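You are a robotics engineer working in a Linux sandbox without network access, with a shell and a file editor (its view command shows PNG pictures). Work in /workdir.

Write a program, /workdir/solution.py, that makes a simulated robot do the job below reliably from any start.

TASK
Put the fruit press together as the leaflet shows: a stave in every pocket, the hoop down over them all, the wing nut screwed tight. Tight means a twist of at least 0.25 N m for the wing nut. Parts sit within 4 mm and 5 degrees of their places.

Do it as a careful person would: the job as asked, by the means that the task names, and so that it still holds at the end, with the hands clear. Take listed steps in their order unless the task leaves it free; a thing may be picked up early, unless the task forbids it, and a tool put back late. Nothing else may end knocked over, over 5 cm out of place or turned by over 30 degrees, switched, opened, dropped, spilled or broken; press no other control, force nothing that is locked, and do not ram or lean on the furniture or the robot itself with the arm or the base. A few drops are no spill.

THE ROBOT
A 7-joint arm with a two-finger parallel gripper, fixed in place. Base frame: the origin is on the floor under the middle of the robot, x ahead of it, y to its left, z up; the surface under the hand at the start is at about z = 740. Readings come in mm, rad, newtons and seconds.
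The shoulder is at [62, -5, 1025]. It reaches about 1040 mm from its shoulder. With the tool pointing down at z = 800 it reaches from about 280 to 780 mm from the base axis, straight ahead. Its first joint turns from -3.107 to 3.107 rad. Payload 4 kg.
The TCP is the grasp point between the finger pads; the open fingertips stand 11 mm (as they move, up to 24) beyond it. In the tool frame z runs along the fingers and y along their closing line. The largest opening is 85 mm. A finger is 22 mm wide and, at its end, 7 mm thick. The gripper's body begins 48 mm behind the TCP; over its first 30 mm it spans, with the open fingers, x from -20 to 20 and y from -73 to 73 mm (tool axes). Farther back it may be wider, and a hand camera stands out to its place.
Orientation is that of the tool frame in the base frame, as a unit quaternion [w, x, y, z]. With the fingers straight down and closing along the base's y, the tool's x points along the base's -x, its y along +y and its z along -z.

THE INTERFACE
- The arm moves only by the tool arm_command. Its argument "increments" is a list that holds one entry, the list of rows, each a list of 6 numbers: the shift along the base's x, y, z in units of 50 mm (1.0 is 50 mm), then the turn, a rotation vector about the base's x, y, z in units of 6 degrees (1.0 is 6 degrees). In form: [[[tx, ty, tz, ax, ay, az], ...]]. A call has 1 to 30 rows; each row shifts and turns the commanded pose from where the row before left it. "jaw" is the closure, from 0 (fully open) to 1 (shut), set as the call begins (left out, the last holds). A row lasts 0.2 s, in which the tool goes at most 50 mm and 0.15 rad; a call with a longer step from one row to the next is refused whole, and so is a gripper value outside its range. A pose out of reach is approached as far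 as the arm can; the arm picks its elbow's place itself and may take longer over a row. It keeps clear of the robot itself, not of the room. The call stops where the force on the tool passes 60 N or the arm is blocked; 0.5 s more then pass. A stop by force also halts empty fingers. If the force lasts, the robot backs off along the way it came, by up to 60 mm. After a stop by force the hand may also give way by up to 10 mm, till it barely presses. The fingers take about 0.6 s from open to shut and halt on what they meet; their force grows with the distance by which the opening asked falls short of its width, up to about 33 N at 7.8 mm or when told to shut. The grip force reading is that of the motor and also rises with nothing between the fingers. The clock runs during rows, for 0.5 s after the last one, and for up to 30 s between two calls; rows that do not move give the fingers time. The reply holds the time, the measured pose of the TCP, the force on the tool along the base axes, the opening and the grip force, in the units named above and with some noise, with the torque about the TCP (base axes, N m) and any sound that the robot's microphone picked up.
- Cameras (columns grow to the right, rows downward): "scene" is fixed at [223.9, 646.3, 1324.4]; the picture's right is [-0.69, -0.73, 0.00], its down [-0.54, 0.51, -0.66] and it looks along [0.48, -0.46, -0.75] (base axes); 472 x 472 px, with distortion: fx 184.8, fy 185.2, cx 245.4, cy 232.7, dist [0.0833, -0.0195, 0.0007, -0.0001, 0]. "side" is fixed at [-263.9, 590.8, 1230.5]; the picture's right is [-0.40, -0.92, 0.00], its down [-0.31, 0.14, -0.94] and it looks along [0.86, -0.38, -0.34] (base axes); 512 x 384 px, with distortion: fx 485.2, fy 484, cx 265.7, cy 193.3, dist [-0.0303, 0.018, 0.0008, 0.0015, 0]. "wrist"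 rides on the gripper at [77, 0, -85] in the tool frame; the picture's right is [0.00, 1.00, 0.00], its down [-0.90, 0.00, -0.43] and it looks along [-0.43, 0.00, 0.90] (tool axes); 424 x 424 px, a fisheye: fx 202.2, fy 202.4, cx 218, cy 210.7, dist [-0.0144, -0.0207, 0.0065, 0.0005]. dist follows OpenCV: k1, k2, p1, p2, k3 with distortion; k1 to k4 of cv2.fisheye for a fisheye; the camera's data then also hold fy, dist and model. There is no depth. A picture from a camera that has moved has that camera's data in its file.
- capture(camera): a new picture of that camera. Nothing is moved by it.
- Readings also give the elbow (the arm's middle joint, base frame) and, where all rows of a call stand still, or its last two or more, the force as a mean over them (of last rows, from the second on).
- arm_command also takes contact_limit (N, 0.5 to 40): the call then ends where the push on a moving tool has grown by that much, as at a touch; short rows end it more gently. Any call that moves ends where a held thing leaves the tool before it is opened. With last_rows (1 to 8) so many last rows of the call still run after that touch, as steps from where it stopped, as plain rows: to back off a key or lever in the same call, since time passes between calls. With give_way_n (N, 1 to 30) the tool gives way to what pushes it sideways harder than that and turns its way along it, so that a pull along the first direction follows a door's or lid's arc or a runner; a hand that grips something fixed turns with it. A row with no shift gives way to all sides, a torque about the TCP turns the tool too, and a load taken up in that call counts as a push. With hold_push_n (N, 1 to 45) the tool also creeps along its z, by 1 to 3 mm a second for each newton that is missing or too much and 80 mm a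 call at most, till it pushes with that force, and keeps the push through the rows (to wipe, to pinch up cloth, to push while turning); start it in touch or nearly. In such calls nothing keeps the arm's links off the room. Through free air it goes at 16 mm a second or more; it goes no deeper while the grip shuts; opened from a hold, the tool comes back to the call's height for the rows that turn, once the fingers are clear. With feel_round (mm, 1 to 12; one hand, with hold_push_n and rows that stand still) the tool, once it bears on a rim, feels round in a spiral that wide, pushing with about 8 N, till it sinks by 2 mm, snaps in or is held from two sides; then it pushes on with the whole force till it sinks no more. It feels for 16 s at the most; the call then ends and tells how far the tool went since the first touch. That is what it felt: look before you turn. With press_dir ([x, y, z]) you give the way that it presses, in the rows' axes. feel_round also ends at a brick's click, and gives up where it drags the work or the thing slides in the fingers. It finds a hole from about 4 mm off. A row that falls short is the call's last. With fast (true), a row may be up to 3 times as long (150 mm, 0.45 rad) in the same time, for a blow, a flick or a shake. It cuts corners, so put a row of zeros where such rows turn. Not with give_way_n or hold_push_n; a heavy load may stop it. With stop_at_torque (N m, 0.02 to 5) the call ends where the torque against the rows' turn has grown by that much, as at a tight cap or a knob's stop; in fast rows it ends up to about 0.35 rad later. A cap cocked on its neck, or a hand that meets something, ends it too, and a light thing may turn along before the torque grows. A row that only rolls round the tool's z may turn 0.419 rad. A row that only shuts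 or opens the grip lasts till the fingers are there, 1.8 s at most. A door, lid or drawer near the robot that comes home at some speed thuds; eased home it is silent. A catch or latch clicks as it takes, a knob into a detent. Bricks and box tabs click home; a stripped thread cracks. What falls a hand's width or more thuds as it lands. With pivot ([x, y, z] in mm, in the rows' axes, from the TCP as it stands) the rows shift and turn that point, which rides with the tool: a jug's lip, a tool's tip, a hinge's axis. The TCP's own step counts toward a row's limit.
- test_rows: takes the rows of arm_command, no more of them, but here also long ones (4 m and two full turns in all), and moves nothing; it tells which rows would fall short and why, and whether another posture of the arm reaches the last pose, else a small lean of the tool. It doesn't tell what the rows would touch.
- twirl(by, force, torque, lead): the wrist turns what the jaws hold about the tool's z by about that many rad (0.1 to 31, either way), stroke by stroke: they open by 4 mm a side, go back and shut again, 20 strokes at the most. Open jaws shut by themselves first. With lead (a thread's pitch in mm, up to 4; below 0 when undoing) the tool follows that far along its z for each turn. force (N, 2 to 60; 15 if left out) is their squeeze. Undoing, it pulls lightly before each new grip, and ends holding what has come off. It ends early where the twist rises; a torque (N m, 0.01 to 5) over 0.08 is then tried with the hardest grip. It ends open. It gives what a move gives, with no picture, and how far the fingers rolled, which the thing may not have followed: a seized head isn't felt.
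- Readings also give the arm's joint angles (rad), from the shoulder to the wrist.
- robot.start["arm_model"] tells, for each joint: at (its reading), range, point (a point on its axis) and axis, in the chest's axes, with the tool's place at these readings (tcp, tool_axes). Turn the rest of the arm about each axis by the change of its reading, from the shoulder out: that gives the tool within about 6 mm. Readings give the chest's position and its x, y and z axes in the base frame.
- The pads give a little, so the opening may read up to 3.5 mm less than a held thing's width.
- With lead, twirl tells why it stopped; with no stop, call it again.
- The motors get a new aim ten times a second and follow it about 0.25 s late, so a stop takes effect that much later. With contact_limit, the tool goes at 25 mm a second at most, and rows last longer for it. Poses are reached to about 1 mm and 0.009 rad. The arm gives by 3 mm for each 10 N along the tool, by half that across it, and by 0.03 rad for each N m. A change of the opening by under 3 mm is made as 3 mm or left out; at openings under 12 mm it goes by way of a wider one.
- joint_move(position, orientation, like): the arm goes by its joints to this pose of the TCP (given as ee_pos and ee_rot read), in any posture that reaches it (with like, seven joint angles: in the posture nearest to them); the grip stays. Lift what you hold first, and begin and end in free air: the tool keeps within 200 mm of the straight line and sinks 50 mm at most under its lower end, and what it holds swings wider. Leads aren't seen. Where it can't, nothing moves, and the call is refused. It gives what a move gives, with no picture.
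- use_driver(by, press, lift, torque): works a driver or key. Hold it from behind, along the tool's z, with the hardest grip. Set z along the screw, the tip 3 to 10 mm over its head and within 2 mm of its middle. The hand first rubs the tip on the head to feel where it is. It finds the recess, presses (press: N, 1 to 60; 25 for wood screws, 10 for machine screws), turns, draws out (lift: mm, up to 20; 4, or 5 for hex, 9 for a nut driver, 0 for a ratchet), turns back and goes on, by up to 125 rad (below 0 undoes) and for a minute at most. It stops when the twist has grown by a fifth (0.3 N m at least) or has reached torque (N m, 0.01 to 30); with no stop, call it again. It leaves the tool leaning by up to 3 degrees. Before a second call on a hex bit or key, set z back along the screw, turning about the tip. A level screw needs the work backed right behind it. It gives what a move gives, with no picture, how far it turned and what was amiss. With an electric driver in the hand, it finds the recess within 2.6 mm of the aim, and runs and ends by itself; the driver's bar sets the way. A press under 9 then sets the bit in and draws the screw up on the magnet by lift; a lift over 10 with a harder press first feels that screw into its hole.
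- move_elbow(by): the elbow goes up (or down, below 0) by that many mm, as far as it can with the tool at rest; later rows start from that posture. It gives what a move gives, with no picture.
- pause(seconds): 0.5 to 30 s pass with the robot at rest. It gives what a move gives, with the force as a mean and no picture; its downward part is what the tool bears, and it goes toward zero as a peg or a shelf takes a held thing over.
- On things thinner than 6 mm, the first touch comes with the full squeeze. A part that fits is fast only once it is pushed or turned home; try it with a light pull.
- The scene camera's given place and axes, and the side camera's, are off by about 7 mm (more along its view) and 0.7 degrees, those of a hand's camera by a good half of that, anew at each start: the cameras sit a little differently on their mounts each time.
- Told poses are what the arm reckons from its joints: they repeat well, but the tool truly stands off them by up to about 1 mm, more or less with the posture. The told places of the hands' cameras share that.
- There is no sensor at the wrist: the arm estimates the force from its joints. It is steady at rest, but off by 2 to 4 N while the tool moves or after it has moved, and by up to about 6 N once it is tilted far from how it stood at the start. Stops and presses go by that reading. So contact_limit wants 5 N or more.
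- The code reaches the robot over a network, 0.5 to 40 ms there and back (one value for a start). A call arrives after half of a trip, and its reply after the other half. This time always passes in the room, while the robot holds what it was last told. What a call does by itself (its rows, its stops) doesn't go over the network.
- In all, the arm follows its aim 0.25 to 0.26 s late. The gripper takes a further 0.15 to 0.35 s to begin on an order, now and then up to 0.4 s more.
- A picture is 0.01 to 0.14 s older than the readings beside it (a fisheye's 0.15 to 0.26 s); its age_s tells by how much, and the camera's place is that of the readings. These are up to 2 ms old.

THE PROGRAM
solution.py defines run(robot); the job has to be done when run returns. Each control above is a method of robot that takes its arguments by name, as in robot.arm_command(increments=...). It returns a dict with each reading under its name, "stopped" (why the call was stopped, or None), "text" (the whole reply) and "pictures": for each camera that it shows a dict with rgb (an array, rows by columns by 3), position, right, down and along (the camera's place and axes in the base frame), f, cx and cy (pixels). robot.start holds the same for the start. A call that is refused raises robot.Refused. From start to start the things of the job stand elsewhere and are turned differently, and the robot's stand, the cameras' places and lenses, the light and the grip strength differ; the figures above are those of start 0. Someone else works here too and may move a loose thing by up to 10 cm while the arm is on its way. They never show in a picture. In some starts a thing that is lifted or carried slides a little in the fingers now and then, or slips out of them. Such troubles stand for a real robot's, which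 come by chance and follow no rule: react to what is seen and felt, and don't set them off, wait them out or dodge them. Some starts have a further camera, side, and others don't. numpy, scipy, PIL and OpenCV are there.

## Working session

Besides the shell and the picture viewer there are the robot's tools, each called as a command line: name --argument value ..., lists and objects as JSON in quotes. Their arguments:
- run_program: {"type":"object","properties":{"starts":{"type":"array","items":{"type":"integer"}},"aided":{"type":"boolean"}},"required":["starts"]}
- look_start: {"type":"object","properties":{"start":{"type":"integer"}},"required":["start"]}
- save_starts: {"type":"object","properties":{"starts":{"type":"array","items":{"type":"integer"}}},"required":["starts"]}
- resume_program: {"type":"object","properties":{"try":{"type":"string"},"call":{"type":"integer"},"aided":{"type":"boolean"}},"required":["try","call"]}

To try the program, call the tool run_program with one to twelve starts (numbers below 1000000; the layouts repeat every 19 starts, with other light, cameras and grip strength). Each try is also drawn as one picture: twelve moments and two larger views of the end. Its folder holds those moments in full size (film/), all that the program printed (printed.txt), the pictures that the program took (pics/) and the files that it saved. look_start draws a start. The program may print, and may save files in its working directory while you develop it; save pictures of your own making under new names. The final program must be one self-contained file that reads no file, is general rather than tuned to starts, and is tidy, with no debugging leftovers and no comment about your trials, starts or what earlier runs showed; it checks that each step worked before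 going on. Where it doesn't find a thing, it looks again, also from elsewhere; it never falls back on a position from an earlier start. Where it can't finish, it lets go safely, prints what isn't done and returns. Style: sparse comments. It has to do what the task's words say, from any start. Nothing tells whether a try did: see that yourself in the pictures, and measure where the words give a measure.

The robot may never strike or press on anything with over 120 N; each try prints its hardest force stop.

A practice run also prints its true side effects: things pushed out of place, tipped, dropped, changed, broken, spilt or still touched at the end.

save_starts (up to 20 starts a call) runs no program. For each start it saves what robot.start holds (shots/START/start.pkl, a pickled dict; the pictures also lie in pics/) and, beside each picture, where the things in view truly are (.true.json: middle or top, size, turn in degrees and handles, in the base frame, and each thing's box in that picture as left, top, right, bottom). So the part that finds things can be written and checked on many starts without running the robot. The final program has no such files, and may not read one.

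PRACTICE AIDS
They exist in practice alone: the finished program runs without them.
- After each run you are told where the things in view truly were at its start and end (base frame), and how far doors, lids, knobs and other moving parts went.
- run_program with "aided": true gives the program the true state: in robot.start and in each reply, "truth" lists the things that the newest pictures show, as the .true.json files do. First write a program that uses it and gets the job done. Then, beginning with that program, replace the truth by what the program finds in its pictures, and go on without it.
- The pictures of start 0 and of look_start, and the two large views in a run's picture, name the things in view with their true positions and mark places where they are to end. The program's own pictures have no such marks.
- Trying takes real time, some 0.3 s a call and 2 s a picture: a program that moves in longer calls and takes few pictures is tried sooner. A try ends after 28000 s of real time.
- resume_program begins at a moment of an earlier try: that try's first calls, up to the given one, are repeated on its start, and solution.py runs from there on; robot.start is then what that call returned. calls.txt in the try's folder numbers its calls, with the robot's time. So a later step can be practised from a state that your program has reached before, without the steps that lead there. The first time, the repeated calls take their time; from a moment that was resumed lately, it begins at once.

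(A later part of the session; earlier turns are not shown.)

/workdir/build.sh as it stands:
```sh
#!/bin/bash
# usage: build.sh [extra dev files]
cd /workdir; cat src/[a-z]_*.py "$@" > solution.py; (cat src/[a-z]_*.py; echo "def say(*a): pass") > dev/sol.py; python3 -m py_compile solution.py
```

```bash
cd /workdir && cat src/d_view.py src/e_base.py
```

```text
def glare(rgb):
    """Where a picture is blown out; shiny metal and the table look alike there."""
    return rgb.min(-1) > 245


class View:
    """A picture and its camera; one from the hand also knows the tool's pose and the opening."""

    def __init__(self, picture, tool=None, width=85., mount=None):
        u, _, vt = np.linalg.svd(np.array([picture["right"], picture["down"], picture["along"]], float).T)
        self.pose = tool * mount if mount else Pose(np.array(picture["position"], float), u @ vt)
        self.picture, self.tool = picture, tool
        self.gripper = [Body(gripper_solids(width), tool)] if tool else []
        self.rgb = np.asarray(picture["rgb"], np.float32)
        self.splines = [spline_filter(plane, output=np.float32) for plane in np.moveaxis(self.rgb, -1, 0)]
        self.focal = np.array([picture["f"], picture.get("fy", picture["f"])])
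        self.centre = np.array([picture["cx"], picture["cy"]])
        self.dist = np.array(picture.get("dist", np.zeros(5)), float)
        self.fisheye = picture.get("model") == "fisheye"

    def slopes(self):
        soft = cv2.GaussianBlur(self.rgb, (0, 0), .7)
        return [cv2.Sobel(soft, -1, *order, scale=1 / 8) for order in ((1, 0), (0, 1))]

    def project(self, points):
        x, y, z = np.moveaxis((points - self.pose.p) @ self.pose.R, -1, 0)
        if self.fisheye:
            r = np.hypot(x, y) + 1e-9
            t = np.arctan2(r, z)
            gain = t * np.polyval([*self.dist[3::-1], 1], np.minimum(t, 1.3) ** 2) / r
            return np.stack([x * gain, y * gain], -1) * self.focal + self.centre
        k1, k2, p1, p2, k3 = self.dist
        x, y = x / np.maximum(z, 1), y / np.maximum(z, 1)
        r2 = np.minimum(x * x + y * y, 3.5)
        gain = np.polyval([k3, k2, k1, 1], r2)
        return np.stack([x * gain + 2 * p1 * x * y + p2 * (r2 + 2 * x * x),
                         y * gain + 2 * p2 * x * y + p1 * (r2 + 2 * y * y)], -1) * self.focal + self.centre

    def inside(self, pixels):
        rows, columns = self.rgb.shape[:2]
        ok = (pixels > 2).all(-1) & (pixels < [columns - 3, rows - 3]).all(-1)
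        return ok & (norm(pixels - self.centre, axis=-1) < columns / 2 - 10) if self.fisheye else ok

    def shows(self, points, blockers=()):
        """Which of the points are in the picture and not behind anything known."""
        shown = self.inside(self.project(points))
        for body in [*self.gripper, *blockers]:
            shown &= ~body.hides(points, self.pose.p, 1.5)
        return shown

    def outline(self, points):
        """The pixels within the convex hull of some points."""
        hull = cv2.convexHull(self.project(points.reshape(-1, 3)).round().astype(np.int32))
        return cv2.fillConvexPoly(np.zeros(self.rgb.shape[:2], np.uint8), hull, 1) > 0

    def sample(self, points):
        """Colours at a 2-D array of points, and which of them the picture holds."""
        pixels = self.project(points).astype(np.float32)
        return cv2.remap(self.rgb, pixels[..., 0], pixels[..., 1], cv2.INTER_LINEAR), self.inside(pixels)

    def find_edges(self, points, tangents, reach, rising=False):
        """The picture's edges within reach of the given ones: pixels, normals, strengths.

        With `rising`, only those count that get brighter to the right of the tangent."""
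        pixels = self.project(points)
        along = unit(self.project(points + .5 * tangents) - pixels)
        normals = np.c_[-along[:, 1], along[:, 0]]
        steps = np.arange(-reach - 1.5, reach + 1.51, .25)
        spots = (pixels[:, None, None] + steps[:, None, None] * normals[:, None, None]
                 + np.array([-.7, 0, .7])[:, None] * along[:, None, None])
        colours = np.stack([map_coordinates(plane, spots[..., ::-1].T, prefilter=False).T.mean(2)
                            for plane in self.splines], -1)
        slopes = 4 * gaussian_filter1d(colours, 2, axis=1, order=1)[:, 5:-5]
        slope = np.maximum(slopes[..., 0], 0) if rising else norm(slopes, axis=-1)
        steps = steps[5:-5]
        crest = (slope[:, 1:-1] > slope[:, :-2]) & (slope[:, 1:-1] >= slope[:, 2:])
        worth = crest * np.sqrt(slope[:, 1:-1]) * np.exp(-.7 * (steps[1:-1] / reach) ** 2)
        rows, best = np.arange(len(points)), worth.argmax(1) + 1
        before, top, after = (slope[rows, best + k] for k in (-1, 0, 1))
        offset = steps[best] + .125 * np.clip((before - after) / (before - 2 * top + after - 1e-9), -1, 1)
        return pixels + offset[:, None] * normals, normals, top * crest.any(1)


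class Match:
    """A body's edges paired with those of one picture."""

    def __init__(self, view, body, reach, blockers=()):
        points, tangents = body.edges(view.pose.p)
        shown = view.shows(body.pose(points), blockers)
        self.view, self.points = view, points[shown]
        self.pixels, self.normals, strength = view.find_edges(
            body.pose(self.points), tangents[shown] @ body.pose.R.T, reach, body.rising)
        self.weights = np.clip((strength - 2) / 8, 0, 1)
        self.expected = len(self.points)
        if body.shiny and self.expected:
            self.expected -= .8 * (glare(view.sample(body.pose(self.points)[None])[0][0]) * (1 - self.weights)).sum()

    def misses(self, pose):
        return ((self.view.project(pose(self.points)) - self.pixels) * self.normals).sum(1)


def scan(body, views, shifts, blockers=()):
    """How well the pictures' edges bear a body out at each of many small shifts."""
    total, count = np.zeros(len(shifts)), 0
    for view in views:
        points, tangents = body.edges(view.pose.p)
        shown = view.shows(body.pose(points), blockers)
        if not shown.any():
            continue
        points, tangents = body.pose(points[shown]), tangents[shown] @ body.pose.R.T
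        x, y = unit(view.project(points + .5 * tangents) - view.project(points)).T[..., None]
        pixels = view.project(points + shifts[:, None]).astype(np.float32)
        gx, gy = (cv2.remap(slope, pixels[..., 0], pixels[..., 1], cv2.INTER_LINEAR) for slope in view.slopes)
        strength = np.maximum(norm(gy * x - gx * y, axis=-1) - norm(gx * x + gy * y, axis=-1), 0)
        total, count = total + (strength / (strength + 6)).sum(1), count + len(points)
    return total / max(count, 30)


def softened(misses, reach):
    """Residuals in which wrongly paired edges count little."""
    return np.sign(misses) * np.sqrt(np.log1p((3.5 * misses / reach) ** 2))


def fit(body, views, freedom, reaches=(4, 3, 2, 1.5), blockers=(), frame=None):
    """Draws a body onto the pictures' edges; `freedom` is how far it may be off along and about a frame's axes.

    Returns the moved body and the share of its edges that the pictures bear out."""
    frame, free = frame or body.pose, np.flatnonzero(freedom)
    local = frame.inverse() * body.pose
    basis, x = np.diag(np.array(freedom, float))[free], np.zeros(len(free))
    for reach in reaches:
        matches = [Match(view, body, reach, blockers) for view in views]
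        if sum(len(match.points) for match in matches) < 12:
            return body, 0.

        def residuals(x):
            pose = frame.nudged(x @ basis) * local
            misses = np.concatenate([match.weights * match.misses(pose) for match in matches])
            return np.r_[softened(misses, reach), x]

        x = least_squares(residuals, x, max_nfev=15).x
        body = body.at(frame.nudged(x @ basis) * local)
    borne = [match.weights * np.exp(-match.misses(body.pose) ** 2) for match in matches]
    return body, np.concatenate(borne).sum() / sum(match.expected for match in matches)


def ground_grid(centre, half, cell, z):
    """Points of a square on a level plane; rows run along y and columns along x."""
    steps = np.arange(-round(half / cell), round(half / cell) + 1) * float(cell)
    x, y = np.meshgrid(steps + centre[0], steps + centre[1])
    return np.stack([x, y, np.full_like(x, z)], -1)


def peak(score):
    return np.unravel_index(np.argmax(score), score.shape)


class Pockets(Body):
    """The base as the camera measures it: by the rims of its pockets. Its x points along the spout."""
    rising = True

    def edges(self, eye):
        deep, wide = POCKET_HALF
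        rim = [(POCKET_R + side * deep, along, 0, side) for side in (-1, 1) for along in np.linspace(-10, 10, 7)]
        rim += [(POCKET_R + along, side * wide, -side, 0) for side in (-1, 1) for along in (-1.7, 0, 1.7)]
        points, tangents = (np.c_[half, np.zeros(len(rim))] for half in np.hsplit(np.array(rim), 2))
        turns = [rot_z((k + .5) * pi / 5).T for k in range(10)]
        points, tangents = (np.concatenate([column @ R for R in turns]) for column in (points, tangents))
        shown = ~self.hides(self.pose(points), eye)
        return points[shown], tangents[shown]


class Pads(Body):
    """The open finger pads as the hand camera shows them, in the tool frame."""
    rising = True

    def edges(self, eye):
        x, inner, seam, outer, tip, root = 9.7, -41.8, -45, -48.8, 9.7, -25.1
        lines = [((-x, inner, root), (-x, inner, tip), 8), ((-x, inner, tip), (x, inner, tip), 6),
                 ((x, inner, tip), (x, outer, tip), 4), ((x, seam, tip), (x, seam, root), 8),
                 ((x, seam, root), (x, outer, root), 3)]
        points = np.concatenate([np.linspace(a, b, 2 * n + 5)[3:-3:2] for a, b, n in lines])
        tangents = np.concatenate([[unit(np.subtract(b, a))] * n for a, b, n in lines])
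        return np.r_[points, points * [1, -1, 1]], np.r_[tangents, tangents * [-1, 1, -1]]


def redness(rgb):
    r, g, b = np.moveaxis(rgb + 8, -1, 0)
    return (r > 1.45 * g) & (b > .8 * g)


def spot_base(views):
    """Rough place of the red tray."""
    points = ground_grid((550, 0), 800, 4, PLATFORM - 8)
    r = norm(ground_grid((0, 0), 140, 4, 0), axis=-1)
    disc, around = r < 92, (r > 112) & (r < 140)
    kernel = disc / disc.sum() - .5 * around / around.sum()
    score = 0
    for view in views:
        rgb, seen = view.sample(points)
        score = score + cv2.filter2D((redness(rgb) & seen).astype(np.float32), -1, kernel)
    return points[peak(score)]


def spot_pockets(view, near):
    """Pose of the ring of pockets in one picture (x between two of them), and the match."""
    points = ground_grid(near, 115, 1, PLATFORM)
    red = np.log(view.sample(points)[0][..., 0] + 10)
    detail = np.clip(red - cv2.GaussianBlur(red, (0, 0), 6), -.6, .3)
    local = ground_grid((0, 0), 72, 1, 0)
    r, angle = norm(local, axis=-1), np.arctan2(local[..., 1], local[..., 0])
    best = (-1, None)
    for yaw in np.arange(0, pi / 5, pi / 90):
        off = wrap(angle - yaw - pi / 10, pi / 5)
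        pocket = (abs(r * cos(off) - POCKET_R) < POCKET_HALF[0]) & (abs(r * sin(off)) < POCKET_HALF[1])
        pattern = cv2.GaussianBlur(pocket.astype(np.float32), (0, 0), 1.5)
        score = cv2.matchTemplate(detail, cv2.GaussianBlur(pattern, (0, 0), 6) - pattern, cv2.TM_CCOEFF_NORMED)
        if score.max() > best[0]:
            best = (score.max(), upright(points[72:, 72:][peak(score)], yaw))
    return best[1], best[0]


def match_pads(views, mount):
    """The pads, in a blend of the pictures in which all but the hand is bright."""
    blend = View({**views[0].picture, "rgb": np.sort([view.rgb for view in views], 0)[-1 - len(views) // 5]})
    blend.pose = mount
    pads, shifts = Pads([], upright([0, 0, 0])), lattice(mount.R.T, (12, 12, 21), 1.5)
    pads = pads.at(upright(shifts[scan(pads, [blend], shifts).argmax()]))
    return Match(blend, fit(pads, [blend], (3, 3, 3, 1, 1, 1), (2.5, 1.5))[0], 1.5)


def calibrate(views, mount, near):
    """Finds the base, and where the hand camera truly sits, from pictures taken from several sides."""
    spotted = sorted(((*spot_pockets(view, near), view) for view in views), key=lambda entry: -entry[1])
    spotted = [(pose, view) for pose, score, view in spotted if score > .4]
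    if len(spotted) < 2:
        raise Trouble("the pockets do not show")
    first, pads, matches = spotted[0][0], match_pads(views, mount), []
    for pose, view in spotted:
        guess = Pockets(SHAPES["base"], upright(pose.p, first.yaw + wrap(pose.yaw - first.yaw, pi / 5)))
        matches.append(Match(view, fit(guess, [view], (9, 9, 9, 0, 0, 9), (2.5, 2, 1.5))[0], 1.5))

    # Unknowns: the base's place and turn, the mount, the edges' blur, and the arm's error in each picture.
    leeway = np.r_[50, 50, .3, 50, 8, 8, 8, 1, 1, 1, 1, [.2] * 3 * len(views)]

    def residuals(x, reach):
        base, pads.view.pose = first.nudged([*x[:3], 0, 0, x[3]]), mount.nudged(x[4:10])
        for view, error in zip(views, x[11:].reshape(-1, 3)):
            view.pose = (view.tool * pads.view.pose).shifted(error)
        misses = np.concatenate([match.weights * (match.misses(base) + x[10]) for match in matches])
        off = pads.weights * (pads.misses(upright([0, 0, 0])) + x[10])
        return np.r_[softened(misses, reach), 2 * softened(off, reach), x / leeway]

    x = least_squares(residuals, 0 * leeway, args=[12]).x
    for reach in (3, 1.5):
        residuals(x, reach)
        base = Pockets(SHAPES["base"], first.nudged([*x[:3], 0, 0, x[3]]))
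        matches = [Match(view, base, reach) for view in views]
        x = least_squares(residuals, x, args=[reach]).x
    residuals(x, reach)
    spouts = [first.nudged([*x[:3], 0, 0, x[3] + 100 * k * pi / 5]) for k in range(10)]
    lip = ground_grid((111, 0), 8, 2, -16)
    spout = max(spouts, key=lambda pose: sum(redness(view.sample(pose(lip))[0]).sum() for view in views))
    return base.at(spout), pads.view.pose


def spot_leaflet(views, base):
    """The leaflet leans behind the base; it is found by its outline."""
    shifts = lattice(base.pose.R.T[:2], (70, 200), 3)
    foot = base.pose.p + base.pose.R @ [-200, -50, TABLE - PLATFORM]
    sheets = [Body(SHEET, Pose(foot, rot_z(base.pose.yaw + yaw) @ rot_y(pi / 3))) for yaw in np.arange(-.24, .25, .02)]
    which, where = peak(np.array([scan(sheet, views, shifts) for sheet in sheets]))
    sheet = sheets[which].at(sheets[which].pose.shifted(shifts[where]))
    return Body(SHAPES["leaflet"], sheet.pose)
```

```bash
cd /workdir && cat src/f_parts.py src/g_cell.py
```

```text
METAL = ("strainer", "hoop", "wing nut")
SLOTS = {f"stave in slot {k + 1}": upright([x, y, 8])
         for k, (x, y) in enumerate(itertools.product((-30, 30), range(-88, 89, 44)))}
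POCKETS = {f"stave in pocket {k + 1}": upright([0, 0, 0], (k + .5) * pi / 5) * upright([POCKET_R, 0, -22])
           for k in range(10)}
HALF_ROUND = np.arange(0, pi, pi / 24)
SURE = .52


def kind(name):
    return "stave" if name.startswith("stave") else name


def is_round(name, pose):
    return kind(name) not in ("stave", "wing nut", "holder") and pose.tilt < .05


def resting(name, R, spot=TABLE * UP):
    """A part in some attitude, on a spot of the table."""
    body = Body(SHAPES[name], Pose(np.zeros(3), R))
    return body.at(Pose(spot - at_height(body.middle, body.bounds[0][2]), R))


def restings(name):
    """The usual ways in which a part rests on the table."""
    lying = rot_y(pi / 2)
    others = {"spacer": [lying], "washer": [lying], "stave": [lying, lying @ rot_z(pi / 2)], "wing nut": [rot_y(pi)]}
    return [resting(name, R) for R in [np.eye(3), *others.get(name, [])]]


def ramp(value, low, high):
    return np.clip((value - low) / (high - low), 0, 1)


def work_area(base):
    """Points on the table top, from the leaflet to the front edge."""
    return base.pose(ground_grid((40, 0), 600, 8, TABLE - PLATFORM)[:, 49:103])


def table_colour(view, base):
    """The table's usual brightness, with the tint that it has where no channel is clipped."""
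    rgb, seen = view.sample(work_area(base)[17:-17])
    rgb = rgb[seen & ~redness(rgb)]
    green = np.percentile(rgb[:, 1], 78) if len(rgb) else 220.
    rgb = rgb[(rgb[:, 1] > .85 * green) & (rgb.max(1) < 252)]
    return green * (np.median(rgb / rgb[:, 1:2], 0) if len(rgb) > 20 else np.array([1.04, 1, .92]))


def likeness(rgb, table, metal):
    """How much colours look like bare metal, or like wood or brass."""
    r, g, b = np.moveaxis(np.log((rgb + 8) / (table + 8)), -1, 0)
    tint = r - np.minimum(b, np.log(263 / (table[0] + 8)))
    warm, odd = ramp(tint, .08, .2), np.max([ramp(-g, .2, .45), ramp(-tint, .04, .1), ramp(b, .22, .3)], 0)
    return (r - g < .45) * ((1 - warm) * odd if metal else warm)


def material_map(views, points, metal, known):
    """The likeness at a 2-D array of points, by the pictures that show them."""
    total, count = 0, 0
    for view in views:
        rgb, seen = view.sample(points)
        like = likeness(rgb, table_colour(view, known[0]), metal)
        seen &= ~(metal & glare(rgb) & (like < .5))
        seen[seen] = view.shows(points[seen], known)
        total, count = total + seen * like, count + seen
    return total / (count + .2)


def summits(score, count, apart):
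    found = []
    for _ in range(count):
        row, column = peak(score)
        found.append((score[row, column], (row, column)))
        score[max(row - apart, 0):row + apart + 1, max(column - apart, 0):column + apart + 1] = -1
    return found


def snap(name, body, views, known, half=9.):
    """Fits a part at its height and tilt, from a rough place; returns it and the share borne out."""
    shifts = lattice(np.eye(3)[:2], (half, half), 1.5)
    turns = [0] if is_round(name, body.pose) else np.arange(-2, 3) * half / 180
    tries = [body.at(body.pose.turned(angle * UP, body.middle)) for angle in turns]
    which, where = peak(np.array([scan(guess, views, shifts, known) for guess in tries]))
    return fit(body.at(tries[which].pose.shifted(shifts[where])), views, (3, 3, 0, 0, 0, 6 * (len(turns) > 1)),
               (2.5, 1.5), known, upright(body.middle + shifts[where]))


def candidates(name, body, views, known, centre, half):
    """Where the colours suit a part's widest cross-section, as (how well, part)."""
    (low, high), middle = body.bounds, body.middle
    turns = [0] if is_round(name, body.pose) else HALF_ROUND
    local = ground_grid(middle, norm((high - low)[:2]) / 2 + 12, 3, 0)
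    height = max(np.arange(low[2] + 1.5, high[2], 3),
                 key=lambda z: (body.distance(local + z * UP) < 0).sum() - abs(z - middle[2]))
    points = ground_grid(centre, half, 3, height)
    like, scores = material_map(views, points, name in METAL, known).astype(np.float32), []
    if name in METAL:  # the dark floor is too wide to be a part
        like -= cv2.morphologyEx(like, cv2.MORPH_OPEN, np.ones((45, 45), np.uint8))
    for angle in turns:
        away = body.at(body.pose.turned(angle * UP, middle)).distance(local + height * UP)
        inside, around = away < 0, (away > 4) & (away < 12)
        scores.append(cv2.filter2D(like, -1, inside / inside.sum() - .8 * around / around.sum()))
    for colour, cell in summits(np.max(scores, 0), 3, 8):
        pose = body.pose.turned(turns[np.argmax([score[cell] for score in scores])] * UP, middle)
        yield colour, body.at(pose.shifted(at_height(points[cell] - middle, 0)))


def supported(body, known, slack=0.):
    """Whether a part touches the table or a known thing, and sinks into none of them."""
    def gaps(points):
        return np.min([points[:, 2] - TABLE, *(other.distance(points) for other in known)], 0)

    return gaps(body.skin(4)).min() < 3.5 + slack and (gaps(body.filling[::5]) < -1 - slack).mean() < .2


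def plausible(name, body, views, known):
    """Whether a part is supported, and shows in its colour from two sides."""
    points, shares = body.filling[::5], []
    for view in views:
        like = likeness(view.sample(points[None])[0][0], table_colour(view, known[0]), name in METAL)
        shares.append((like * view.shows(points, known)).mean())
    say('      colours', np.round(shares, 2))
    return sorted(shares)[-2] > .3 and supported(body, known)


def pick_out(name, views, known, centre, half):
    """(part, share) for a part that rests on a square of the table, or (None, 0). `known` begins with the base."""
    best, worth = (None, 0.), .3
    for rest in restings(name):
        for colour, guess in candidates(name, rest, views, known, centre, half):
            if colour > worth:
                body, share = snap(name, guess, views, known)
                say('   cand', name, round(body.pose.tilt, 1), body.pose.p, round(colour, 2), round(share, 2))
                needed = SURE if body.shiny else SURE + .08
                if share > needed and share * colour > worth and plausible(name, body, views, known):
                    best, worth = (body, share), share * colour
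    return best


def strange_matter(views, cells, metal, known):
    """How much the pictures speak for, or against, a material that nothing known explains, at points in space."""
    total = 0
    for view in views:
        like = likeness(view.rgb, table_colour(view, known[0]), metal)
        covered = explained = ~view.outline(work_area(known[0]))
        for body in [*view.gripper, *known]:
            for solid in body.solids:
                inside = view.outline(body.pose(solid.skin(12)))
                covered = covered | inside
                if body in view.gripper or inside.any() and like[inside].mean() > .45:
                    explained = explained | binary_dilation(inside)
        explained = explained | metal & glare(view.rgb) & (like < .5)
        votes = np.where(explained, 0, np.where(covered, like, 2.5 * like - 1.5)).astype(np.float32)
        pixels = view.project(cells.reshape(-1, cells.shape[2], 3)).astype(np.float32)
        total = total + cv2.remap(votes, pixels[..., 0], pixels[..., 1], cv2.INTER_LINEAR) * view.inside(pixels)
    total = total.reshape(cells.shape[:3]) / len(views)
    for body in known[1:]:
        near = ((cells > body.bounds[0]) & (cells < body.bounds[1])).all(-1)
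        total[near] -= body.distance(cells[near]) < -1.5
    return total


def colour_guesses(body, views, known, centre, metal, rng):
    """Poses of any attitude in which a part fills the space that has its colour."""
    cell, corner = 3., at_height(centre, TABLE - 3) - [171, 171, 0]
    cells = corner + cell * np.moveaxis(np.indices((115, 115, 72)), 0, -1)
    matter = strange_matter(views, cells, metal, known)
    matter[..., 0] = -1
    points = rng.choice(body.filling, 80) - body.middle
    odds = np.maximum(gaussian_filter(matter, 1), 0).ravel() ** 4 + 1e-12
    turns = Rotation.random(40000, rng)
    places = cells.reshape(-1, 3)[rng.choice(len(odds), len(turns), p=odds / odds.sum())]
    places -= turns.apply(points[rng.integers(len(points), size=len(turns))])
    score = np.full(len(turns), -9.)
    for width, keep in ((0, 4000), (6, 2000), (5, 1000), (4, 600), (3, 400), (2, 200)):
        for _ in range(8 if width else 1):
            moved = places + rng.normal(0, width, places.shape)
            turned = Rotation.from_rotvec(rng.normal(0, width / 30, places.shape)) * turns
            index = (points @ turned.as_matrix().transpose(0, 2, 1) + (moved - corner)[:, None]) / cell
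            now = map_coordinates(matter, index.T, order=0, mode="nearest").mean(0)
            better = (now > score)[:, None]
            places, score = np.where(better, moved, places), np.maximum(now, score)
            turns = Rotation.from_quat(np.where(better, turned.as_quat(), turns.as_quat()))
        order = np.argsort(-score)[:keep]
        places, turns, score = places[order], turns[order], score[order]
    say('   colour', score[[0, -1]], places[0])
    return [Pose(place - R @ body.middle, R) for place, R in zip(places, turns.as_matrix())]


def grain(view, points, known):
    """The edges that nothing known explains, on a level grid, as vectors at twice their normal's angle."""
    rgb, seen = view.sample(points)
    gx, gy = (cv2.Sobel(cv2.GaussianBlur(rgb, (0, 0), .8), -1, *order, scale=1 / 8) for order in ((1, 0), (0, 1)))
    double, strength = np.stack([gx * gx - gy * gy, 2 * gx * gy], -1).sum(2), np.sqrt((gx * gx + gy * gy).sum(2))
    pixels = view.project(points).astype(np.float32)
    seen &= cv2.remap(known, pixels[..., 0], pixels[..., 1], cv2.INTER_NEAREST) == 0
    return unit(double) * (seen * strength / (strength + 4))[..., None]


def outline_guesses(views, known, centre):
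    """Poses of a lying stave whose top face the pictures outline, at any height; wood on wood shows no other way."""
    masks = [np.zeros(view.rgb.shape[:2], np.uint8) for view in views]
    for view, mask in zip(views, masks):
        for body in known:
            points, tangents = body.edges(view.pose.p)
            shown = view.shows(body.pose(points), [other for other in known if other is not body])
            ends = view.project(body.pose(points[shown, None] + tangents[shown, None] * [[-4], [4]]))
            cv2.polylines(mask, ends.round().astype(np.int32), False, 1, 3)
    local, patterns = ground_grid((0, 0), 57, 1.5, 0), []
    for yaw, (roll, wide) in itertools.product(np.arange(0, pi, pi / 36), ((0, 13.5), (pi / 2, 5))):
        along, across = abs(local @ level(yaw)), abs(local @ level(yaw + pi / 2))
        sides = np.exp(-((across - wide) / 1.8) ** 2) * (along < 52.5)
        ends = np.exp(-((along - 52.5) / 1.8) ** 2) * (across < wide)
        patterns.append((yaw, rot_z(yaw) @ rot_y(pi / 2) @ rot_z(roll), 18.5 - wide, (ends - sides) / (ends + sides).sum()))
    guesses = []
    for z in np.arange(TABLE + 10, TABLE + 150, 3):
        points = ground_grid(centre, 180, 1.5, z)
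        edges = sum(grain(view, points, mask) for view, mask in zip(views, masks)).astype(np.float32)
        free = np.min([body.distance(points[::3, ::3] - 5 * UP) for body in known], 0) > 1
        for yaw, R, deep, pattern in patterns:
            score = cv2.filter2D(edges @ np.float32([cos(2 * yaw), sin(2 * yaw)]), -1, pattern.astype(np.float32))
            score = maximum_filter(score, 3)[::3, ::3] * free
            middle = points[::3, ::3][peak(score)] - deep * UP
            guesses.append((score.max(), Pose(middle - R @ [0, 0, 52.5], R)))
    return [pose for _, pose in sorted(guesses, key=lambda guess: -guess[0])[:120]]


def pick_out_tumbled(name, views, known, centre):
    """(part, share) for a part in any attitude and at any height near a spot, or (None, 0)."""
    body, rng = Body(SHAPES[name], upright([0, 0, 0])), np.random.default_rng(len(views))
    shifts = lattice(np.eye(3), (4, 4, 4), 2)

    def settled(poses):
        for pose in poses:
            if supported(body.at(pose), known, 5):
                score = scan(body.at(pose), views, shifts, known)
                yield -score.max(), rng.random(), pose.shifted(shifts[score.argmax()])

    guesses = colour_guesses(body, views, known, centre, name in METAL, rng)
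    ranked = sorted(settled(guesses + (outline_guesses(views, known, centre) if name == "stave" else [])))
    for width in (.25, .12):
        ranked = sorted([*ranked, *settled(pose.turned(rng.normal(0, width, 3), pose(body.middle))
                                           for *_, pose in ranked[:10] * 8)])
    fits = [fit(body.at(pose), views, (3, 3, 3, 12, 12, 12), (3, 2, 1.5), known, upright(pose(body.middle)))
            for *_, pose in ranked[:8]]
    say('   tumbled', name, [(f.middle.round(), round(float(np.degrees(f.pose.tilt))), round(float(s), 2)) for f, s in fits[:4]])
    fits = [(seen, share) for seen, share in fits if share > SURE + .05 and plausible(name, seen, views, known)]
    return max(fits, key=lambda entry: entry[1], default=(None, 0.))


def socketed_stave(socket, views, known):
    """The stave in a slot or pocket, where it may lean or stick up, or None."""
    body = Body(SHAPES["stave"], socket)
    seen, share = fit(body, views, (1, 1, 0, 0, 0, 0), (2, 1.5), known)
    if share > SURE + .14:
        return seen
    heights = np.arange(0, 24, 2.)[:, None] * UP
    leaning = [socket.turned(socket.R @ [x, y, 0], socket([0, 0, 16]))
               for x in np.linspace(-.15, .15, 7) for y in np.linspace(-.16, .16, 9)]
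    which, where = peak(np.array([scan(body.at(pose), views, heights, known) for pose in leaning]))
    other, better = fit(body.at(leaning[which].shifted(heights[where])), views, (1, 1, 1, 2, 2, 4), (2, 1.5), known)
    say('   socket', round(share, 2), other.middle, round(float(np.degrees(other.pose.tilt)), 1), round(better, 2))
    staves = [stave for stave in known if stave.solids is body.solids]
    if better > max(share + .06, SURE + .11) and all(stave.distance(other.filling).min() > -2 for stave in staves):
        return other
    return seen if share > SURE else None


class Cell:
    """The arm among the things on the table: what stands where, and how to get past it."""

    def __init__(self, robot):
        self.robot, self.arm = robot, Arm(robot)
        self.mount = self.arm.pose.inverse() * View(robot.start["pictures"]["wrist"]).pose
        self.things, self.last_seen, self.load, self.just_found = {}, {}, None, False
        self.count = itertools.count()

    def look(self):
        picture = self.robot.capture(camera="wrist")["pictures"]["wrist"]
        return View(picture, self.arm.pose, self.arm.width, self.mount)

    def others(self, *skip):
        return [body for name, body in self.things.items() if name not in skip]

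    def clearance(self, tools, width, needed, load=None, skip=()):
        """The least room, up to 40 mm, of the hand and its load at some tool poses; it stops below `needed`."""
        local, wanted = hand_skin(round(width))
        if load:
            skin = load.skin()
            local, wanted = np.r_[local, skin], np.r_[wanted, np.zeros(len(skin))]
        least = 40.
        for tool in sorted(tools, key=lambda tool: tool.p[2]):
            points = tool(local)
            low, high = points.min(0) - 45, points.max(0) + 45
            least = min(least, (points[:, 2] - wanted).min() - TABLE + 8)
            for body in self.others(*skip):
                if least >= needed and (low < body.bounds[1]).all() and (high > body.bounds[0]).all():
                    near = ((points > body.bounds[0] - 45) & (points < body.bounds[1] + 45)).all(1)
                    least = (body.distance(points[near]) - wanted[near]).min(initial=least)
            if least < needed:
                break
        return least

    def choose(self, options, width, skip=(), room=1., wish=9.):
        """(cost, poses) for the best of (penalty, tool poses) by posture and clearance."""
        ranked = []
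        for penalty, poses in options:
            cost, joints = self.arm.best_posture(poses)
            spare = min(self.arm.stretch(pose) for pose in poses)
            if joints is not None and spare > 4:
                ranked.append((penalty + cost + .08 * abs(joints - self.arm.joints).max() + 6 / spare, poses))
        best = (np.inf, None)
        for cost, poses in sorted(ranked, key=lambda entry: entry[0]):
            if cost >= best[0]:
                break
            clear = self.clearance(between(poses), width, room, skip=skip)
            cost += .2 * max(0, wish - clear)
            if clear >= room and cost < best[0]:
                best = (cost, poses)
        return best

    def raised(self, pose, height):
        if height < pose.p[2] + 1:
            return pose
        pose = pose.shifted((height - pose.p[2]) * UP)
        return self.arm.within_reach(pose, pose(self.load.pose.p) if self.load else None)

    def move(self, poses, **options):
        """A move through free air; any stop is trouble."""
        if not self.arm.follow(poses, **options):
            raise Trouble(f"the arm stopped: {self.arm.stopped or 'it fell short'}")

    def travel(self, poses):
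        """Over everything to the first pose, in a posture from which the others can be reached."""
        arm, goal = self.arm, poses[0]
        for height in range(800, 1280, 40):
            start, entry = self.raised(arm.aim, height), self.raised(goal, height)
            begin, end = arm.like(start), arm.best_posture([entry, *poses])[1]
            if begin is None or end is None:
                continue
            steps = np.linspace(0, 1, 4 + int(14 * abs(end - begin).max()))[:, None]
            path = [arm.forward(q) for q in begin + steps * (end - begin)]
            if self.clearance(path, arm.width, 18, self.load) < 18:
                continue
            if start is not arm.aim:
                self.move([start], rest=0)
            if not arm.swing(entry, end):
                self.move(path[1:], rest=0)
            return self.move([goal], **{"contact_limit": 14} if goal.p[2] < min(entry.p[2] - 1, 960) else {})
        raise Trouble("no free way")

    def peer(self, spot, distance=420., side=0., slant=0., heading=None):
        """A picture of a spot from above, or at a slant from one side."""
        tilt = turn(slant * level(side + pi / 2))
        for far in distance + np.arange(0, 200, 40):
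            options = []
            for angle in ALL_ROUND[::2]:
                R = tilt @ hand_axes(angle)
                pose = self.arm.within_reach(Pose(spot - far * R[:, 2] - R @ self.mount.p, R), spot, 20)
                options.append((0 if heading is None else 3 * abs(wrap(angle - heading)), [pose]))
            poses = self.choose(options, self.arm.width, room=24)[1]
            if poses:
                self.travel(poses)
                return self.look()
        raise Trouble("no place to look from")

    def locate_base(self):
        """Finds the base from the first pictures, else from over the table; returns the pictures taken of it."""
        views, shoulder = [View(picture) for picture in self.robot.start["pictures"].values()], self.arm.shoulder
        for angle in (0, .7, -.7, None):
            near = spot_base(views)
            back = bearing(shoulder - near)
            with contextlib.suppress(Trouble):
                views = [self.peer(near, 400, back, .35, back), self.peer(near, 400, heading=back + pi / 2)]
                self.things["base"], self.mount = calibrate(views, self.mount, near)
                return views
            if angle is not None:
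                views = [self.peer(at_height(shoulder + 570 * level(angle), TABLE), 480)]
        raise Impasse("the base is not to be found")

    def survey(self):
        """Finds the base, the leaflet and the parts, and measures how the hand camera sits."""
        told = self.mount
        views = self.locate_base()
        base = self.things["base"].pose
        back = bearing(self.arm.shoulder - base.p)
        views += [self.peer(base([50, y, TABLE - PLATFORM]), 440, heading=back) for y in (-280, 330)]
        self.things["leaflet"] = spot_leaflet(views, self.things["base"])
        views += [self.peer(base.p, far, base.yaw + side, slant, back + heading) for far, side, slant, heading in
                  ((240, 0, .1, 0), (290, 1.3, .45, pi / 2), (240, 0, .5, pi), (290, -1.3, .45, -pi / 2))]
        for view in views:
            view.pose = view.tool * told
        self.things["base"], self.mount = calibrate(views, told, base.p)
        for name in ("holder", "press plate", "hoop", "strainer", "wing nut", "spacer", "washer"):
            self.note(name, views, base.p, 580)

    def staves(self):
        return [name for name in self.things if kind(name) == "stave"]

    def note(self, name, views, centre, half, tumbled=False):
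        """Enters a part if the pictures show it, the holder with the staves that stand in it."""
        body, share = pick_out(name, views, self.others(), centre, half)
        if tumbled and name != "holder":
            other, better = pick_out_tumbled(name, views, self.others(), centre)
            body = other if better > share + .08 else body
        if name == "stave" and not body:
            pockets = [self.things["base"].pose * pose for key, pose in POCKETS.items() if key not in self.things]
            found = (socketed_stave(pose, views, self.others()) for pose in pockets if norm(pose.p - centre) < 200)
            body = next(filter(None, found), None)
        if body and name == "stave":
            name = f"stave astray {next(self.count)}"
        if body:
            self.things[name] = body
            say('  noted', name, body.middle, round(float(np.degrees(body.pose.tilt))), self.truly(name, body))
        if body and name == "holder":
            self.things.update({slot: Body(SHAPES["stave"], body.pose * pose) for slot, pose in SLOTS.items()})
            for slot in SLOTS:
                stave = socketed_stave(self.things.pop(slot).pose, views, self.others())
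                if stave:
                    self.things[slot] = stave
        return body

    def forget(self, name):
        """Gives up what is known of a part; with one stave, of all the loose ones and of their holder."""
        self.things.pop(name, None)
        if kind(name) == "stave" and "holder" in self.things:
            self.last_seen["holder"] = self.things.pop("holder").pose.p
            for stave in set(self.staves()) - set(POCKETS):
                del self.things[stave]

    def look_round(self, spot, distance, sides=(1.2, -1.2)):
        """Pictures of a spot from above and from some sides."""
        outward = bearing(spot - self.things["base"].pose.p + unit(self.arm.shoulder - spot))
        return [self.peer(spot, distance)] + [self.peer(spot, distance, outward + side, .5) for side in sides]

    def find(self, name, anywhere=True):
        """Looks for a part where it was last, there again from other sides, then all over the table."""
        base, views = self.things["base"].pose, []
        near = at_height(self.last_seen.get(name, base.p), TABLE)
        looks = [(near, (1.2, -1.2)), (near, (0, 2.4, -2.4))]
        if anywhere:
            spots = [base([40, y, TABLE - PLATFORM]) for y in (0, -330, 360)]
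            looks += [(spot, (1.2, -1.2)) for spot in sorted(spots, key=lambda spot: norm(spot - near))]
        for spot, sides in looks:
            views = views[-4:] + self.look_round(spot, 340, sides)
            self.just_found = bool(self.note(name, views, spot, 300, tumbled=True))
            if self.just_found:
                return True
        if anywhere:
            raise Impasse(f"the {name} is not to be found")
        return False


def between(poses, gap=12.):
    """The poses, with others in even steps between them."""
    steps = poses[:1]
    for a, b in zip(poses, poses[1:]):
        twist = turn_vector(b.R @ a.R.T)
        for share in np.linspace(0, 1, 2 + int((norm(b.p - a.p) + 150 * norm(twist)) / gap))[1:]:
            steps.append(Pose(a.p + share * (b.p - a.p), turn(share * twist) @ a.R))
    return steps


def pinch(point, heading, lean, width, inset=2.):
    """Tool pose whose fingertips, at an opening, reach down to a point with their lowest corner."""
    R = hand_axes(heading, lean)
    corner = R @ [11 * np.clip(lean / .25, -1, 1), 0, fingertip(width)]
    lowest = fingertip(width) * cos(lean) + 11 * abs(sin(lean))
    return Pose(point - at_height(corner, -lowest) - inset * np.clip(lean / .25, -1, 1) * level(heading), R)
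```

```bash
cd /workdir && cat dev/spy.py dev/record.py dev/fault.py dev/drill.py; ./build.sh dev/spy.py dev/record.py; cp solution.py bak/sol_023.py; ls runs | tail -20
```

```text
NAMES={'strainer disc':'strainer','press plate':'press plate','oak stave':'stave','top hoop':'hoop','spacer block':'spacer','thrust washer':'washer','wing nut':'wing nut','stave holder':'holder'}
_HALF={'stave':52.5,'strainer':8,'press plate':17,'hoop':8.5,'spacer':28,'washer':5,'wing nut':13,'holder':15}
def _truth(c):
    for n,kw,r in reversed(c.robot.log):
        if n=='capture':
            tr=r.get('truth',[]); return tr['things'] if isinstance(tr,dict) else tr
    return []
def _truly(c,name,body):
    T=[t for t in _truth(c) if NAMES.get(t['name'])==kind(name)]
    if not T: return ''
    mid=body.pose([0,0,_HALF[kind(name)]]); t=min(T,key=lambda t:norm(t['centre']-mid))
    return f"TRUE(tool) {c.arm.pose.R.T@(np.array(t['centre'])-mid)} tilt {t['tilt']}"
def _spy(c,tag):
    if 'truth' not in c.robot.start: return
    if tag=='trouble':
        c.robot.pause(seconds=1.); c.look()
        say('   truth',[(t['name'],t['centre'],t['tilt'],t['yaw']) for t in _truth(c) if t['tilt']>3 or norm(np.array(t['centre'])[:2]-c.arm.pose.p[:2])<35],'tcp',c.arm.pose.p)
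    else:
        c.look(); say('  ',tag,_truly(c,kind(c.subject),c.load.at(c.arm.pose*c.load.pose)))
Cell.truly=_truly; Cell.spy=_spy
_note=Cell.note; _CASES=[]
def _noting(c,name,views,centre,half,tumbled=False):
    if tumbled and hasattr(c.robot,'log'):
        idx={id(r['pictures']['wrist']):i for i,(n,kw,r) in enumerate(c.robot.log) if 'wrist' in r.get('pictures',{})}
        _CASES.append((name,centre,[idx[id(v.picture)] for v in views],{k:(v.pose.p,v.pose.R) for k,v in c.things.items()},(c.mount.p,c.mount.R)))
        import pickle; pickle.dump(_CASES,open('cases.pkl','wb'))
    return _note(c,name,views,centre,half,tumbled)
Cell.note=_noting


# ---- development only
import pickle as _pickle, time as _time, sys as _sys
np.set_printoptions(suppress=True,precision=2,linewidth=200)
_LOG=open('notes.txt','w',buffering=1); _N=[0]
def say(*a): print(f'[{_N[0]}]',*a,file=_LOG)
class _Rec:
    def __init__(s, robot):
        s._r = robot; s.start = robot.start; s.Refused = robot.Refused; s.log = [('start', {}, robot.start)]
    def __getattr__(s, name):
        f = getattr(s._r, name)
        def call(**kw):
            _N[0] += 1
            try: r = f(**kw)
            except s.Refused as e:
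                say('REFUSED',name,e); s.log.append((name,kw,{'refused':str(e)})); raise
            s.log.append((name, kw, r))
            if r.get('stopped'): say('stopped:',r['stopped'])
            snd=[l for l in r['text'].split('\n') if l.lower().startswith(('sound','heard','micro'))]
            if snd: say(snd)
            return r
        return call
_run = run
def run(robot):
    rec = _Rec(robot); t = _time.time(); c = _time.process_time()
    try:
        _run(rec)
    except Exception:
        import traceback; say(traceback.format_exc()); print('EXCEPTION',traceback.format_exc()[-300:])
    finally:
        _pickle.dump(rec.log, open('log.pkl', 'wb')); print('calls %d real %.0f s cpu %.0f s' % (_N[0],_time.time() - t, _time.process_time() - c))


# ---- development only: let go of parts on the way, to exercise the recovery
_ODDS={'stave':.0,'strainer':.15,'press plate':.15,'hoop':.7,'spacer':.5,'washer':1.,'wing nut':1.}
_enter=Hand.enter
def _faulty_enter(c,seat):
    if not hasattr(c,'rng'): c.rng=np.random.default_rng(int(abs(c.robot.start['pictures']['scene']['position'][0])*1000)); c.tried=set()
    rng,arm,part=c.rng,c.arm,kind(seat.name)
    if seat.name in c.tried or seat.name not in c.seats or not seat.depth: return _enter(c,seat)
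    c.tried.add(seat.name)
    if rng.uniform()>_ODDS[part]: return _enter(c,seat)
    far=rng.uniform(0,120) if rng.uniform()<.85 else rng.uniform(120,300)
    if rng.uniform()<.35:
        up=rng.uniform(30,150); arm.go(c.raised(arm.aim,arm.aim.p[2]+up),rest=0)
        arm.go(c.raised(arm.aim,arm.aim.p[2]+30),step=10,rest=1,jaw=1-(arm.width+(30 if part=='hoop' else 5))/85); say('DROPPED',part,c.foot(),'straight')
        raise Trouble('injected slip')
    def swing(pose,joints):
        del arm.swing
        a=arm.aim; d=norm(pose.p-a.p); P=between([a,pose],3); n=int(min(1,far/d)*(len(P)-1)); step=rng.uniform(10,30)
        def at(k): return Pose(P[min(k,len(P)-1)].p,a.R)
        arm.go(arm.within_reach(at(n)),rest=0)
        arm.go(arm.within_reach(at(n+int(step*len(P)/d*3))),step=step,rest=1,jaw=1-(arm.width+(30 if part=='hoop' else 5))/85)
        say('DROPPED',part,c.foot(),round(far),round(step))
        raise Trouble('injected slip')
    arm.swing=swing
    return _enter(c,seat)
Hand.enter=_faulty_enter


# ---- development only: drop one part over and over
_PART,_ROUNDS='wing nut',5
def _drop(c,seat,rng):
    arm=c.arm; c.move([c.raised(arm.aim,arm.aim.p[2]+rng.uniform(40,180))],rest=0)
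    to=unit(at_height(seat.pose.p-arm.aim.p,0)); far=rng.uniform(0,1)*max(0,norm((seat.pose.p-arm.aim.p)[:2])-125); step=rng.uniform(0,15)
    arm.go(arm.within_reach(arm.aim.shifted(far*to)),rest=0)
    arm.go(arm.within_reach(arm.aim.shifted(3*step*to)),step=step+.1,rest=1,jaw=1-(arm.width+5)/85); say('DROPPED',c.foot())
def _assemble(c):
    c.survey(); c.plan(); rng=np.random.default_rng(int(abs(c.robot.start['pictures']['scene']['position'][0])*1000)); seat=c.seats[_PART]; n=[0]
    def put(s,put=c.put):
        if s is not seat: return put(s)
        say('RECOVERED',n[0]); n[0]+=1
        if n[0]>_ROUNDS: raise Impasse('drill over')
        _drop(c,seat,rng); raise Impasse('again')
    c.put=put; c.has_dropped_in=lambda s:False
    while True:
        try: c.persist(_PART,c.install,seat)
        except Impasse as e:
            if str(e)!='again': raise
            c.spy('trouble')
Job.assemble=_assemble
019_start63
019_start64
019_start65
019_start66
019_start67
019_start68
022_start104
022_start106
022_start109
022_start114
022_start126
022_start130
022_start135
022_start139
023_start140
023_start141
023_start142
023_start143
023_start145
023_start147
```

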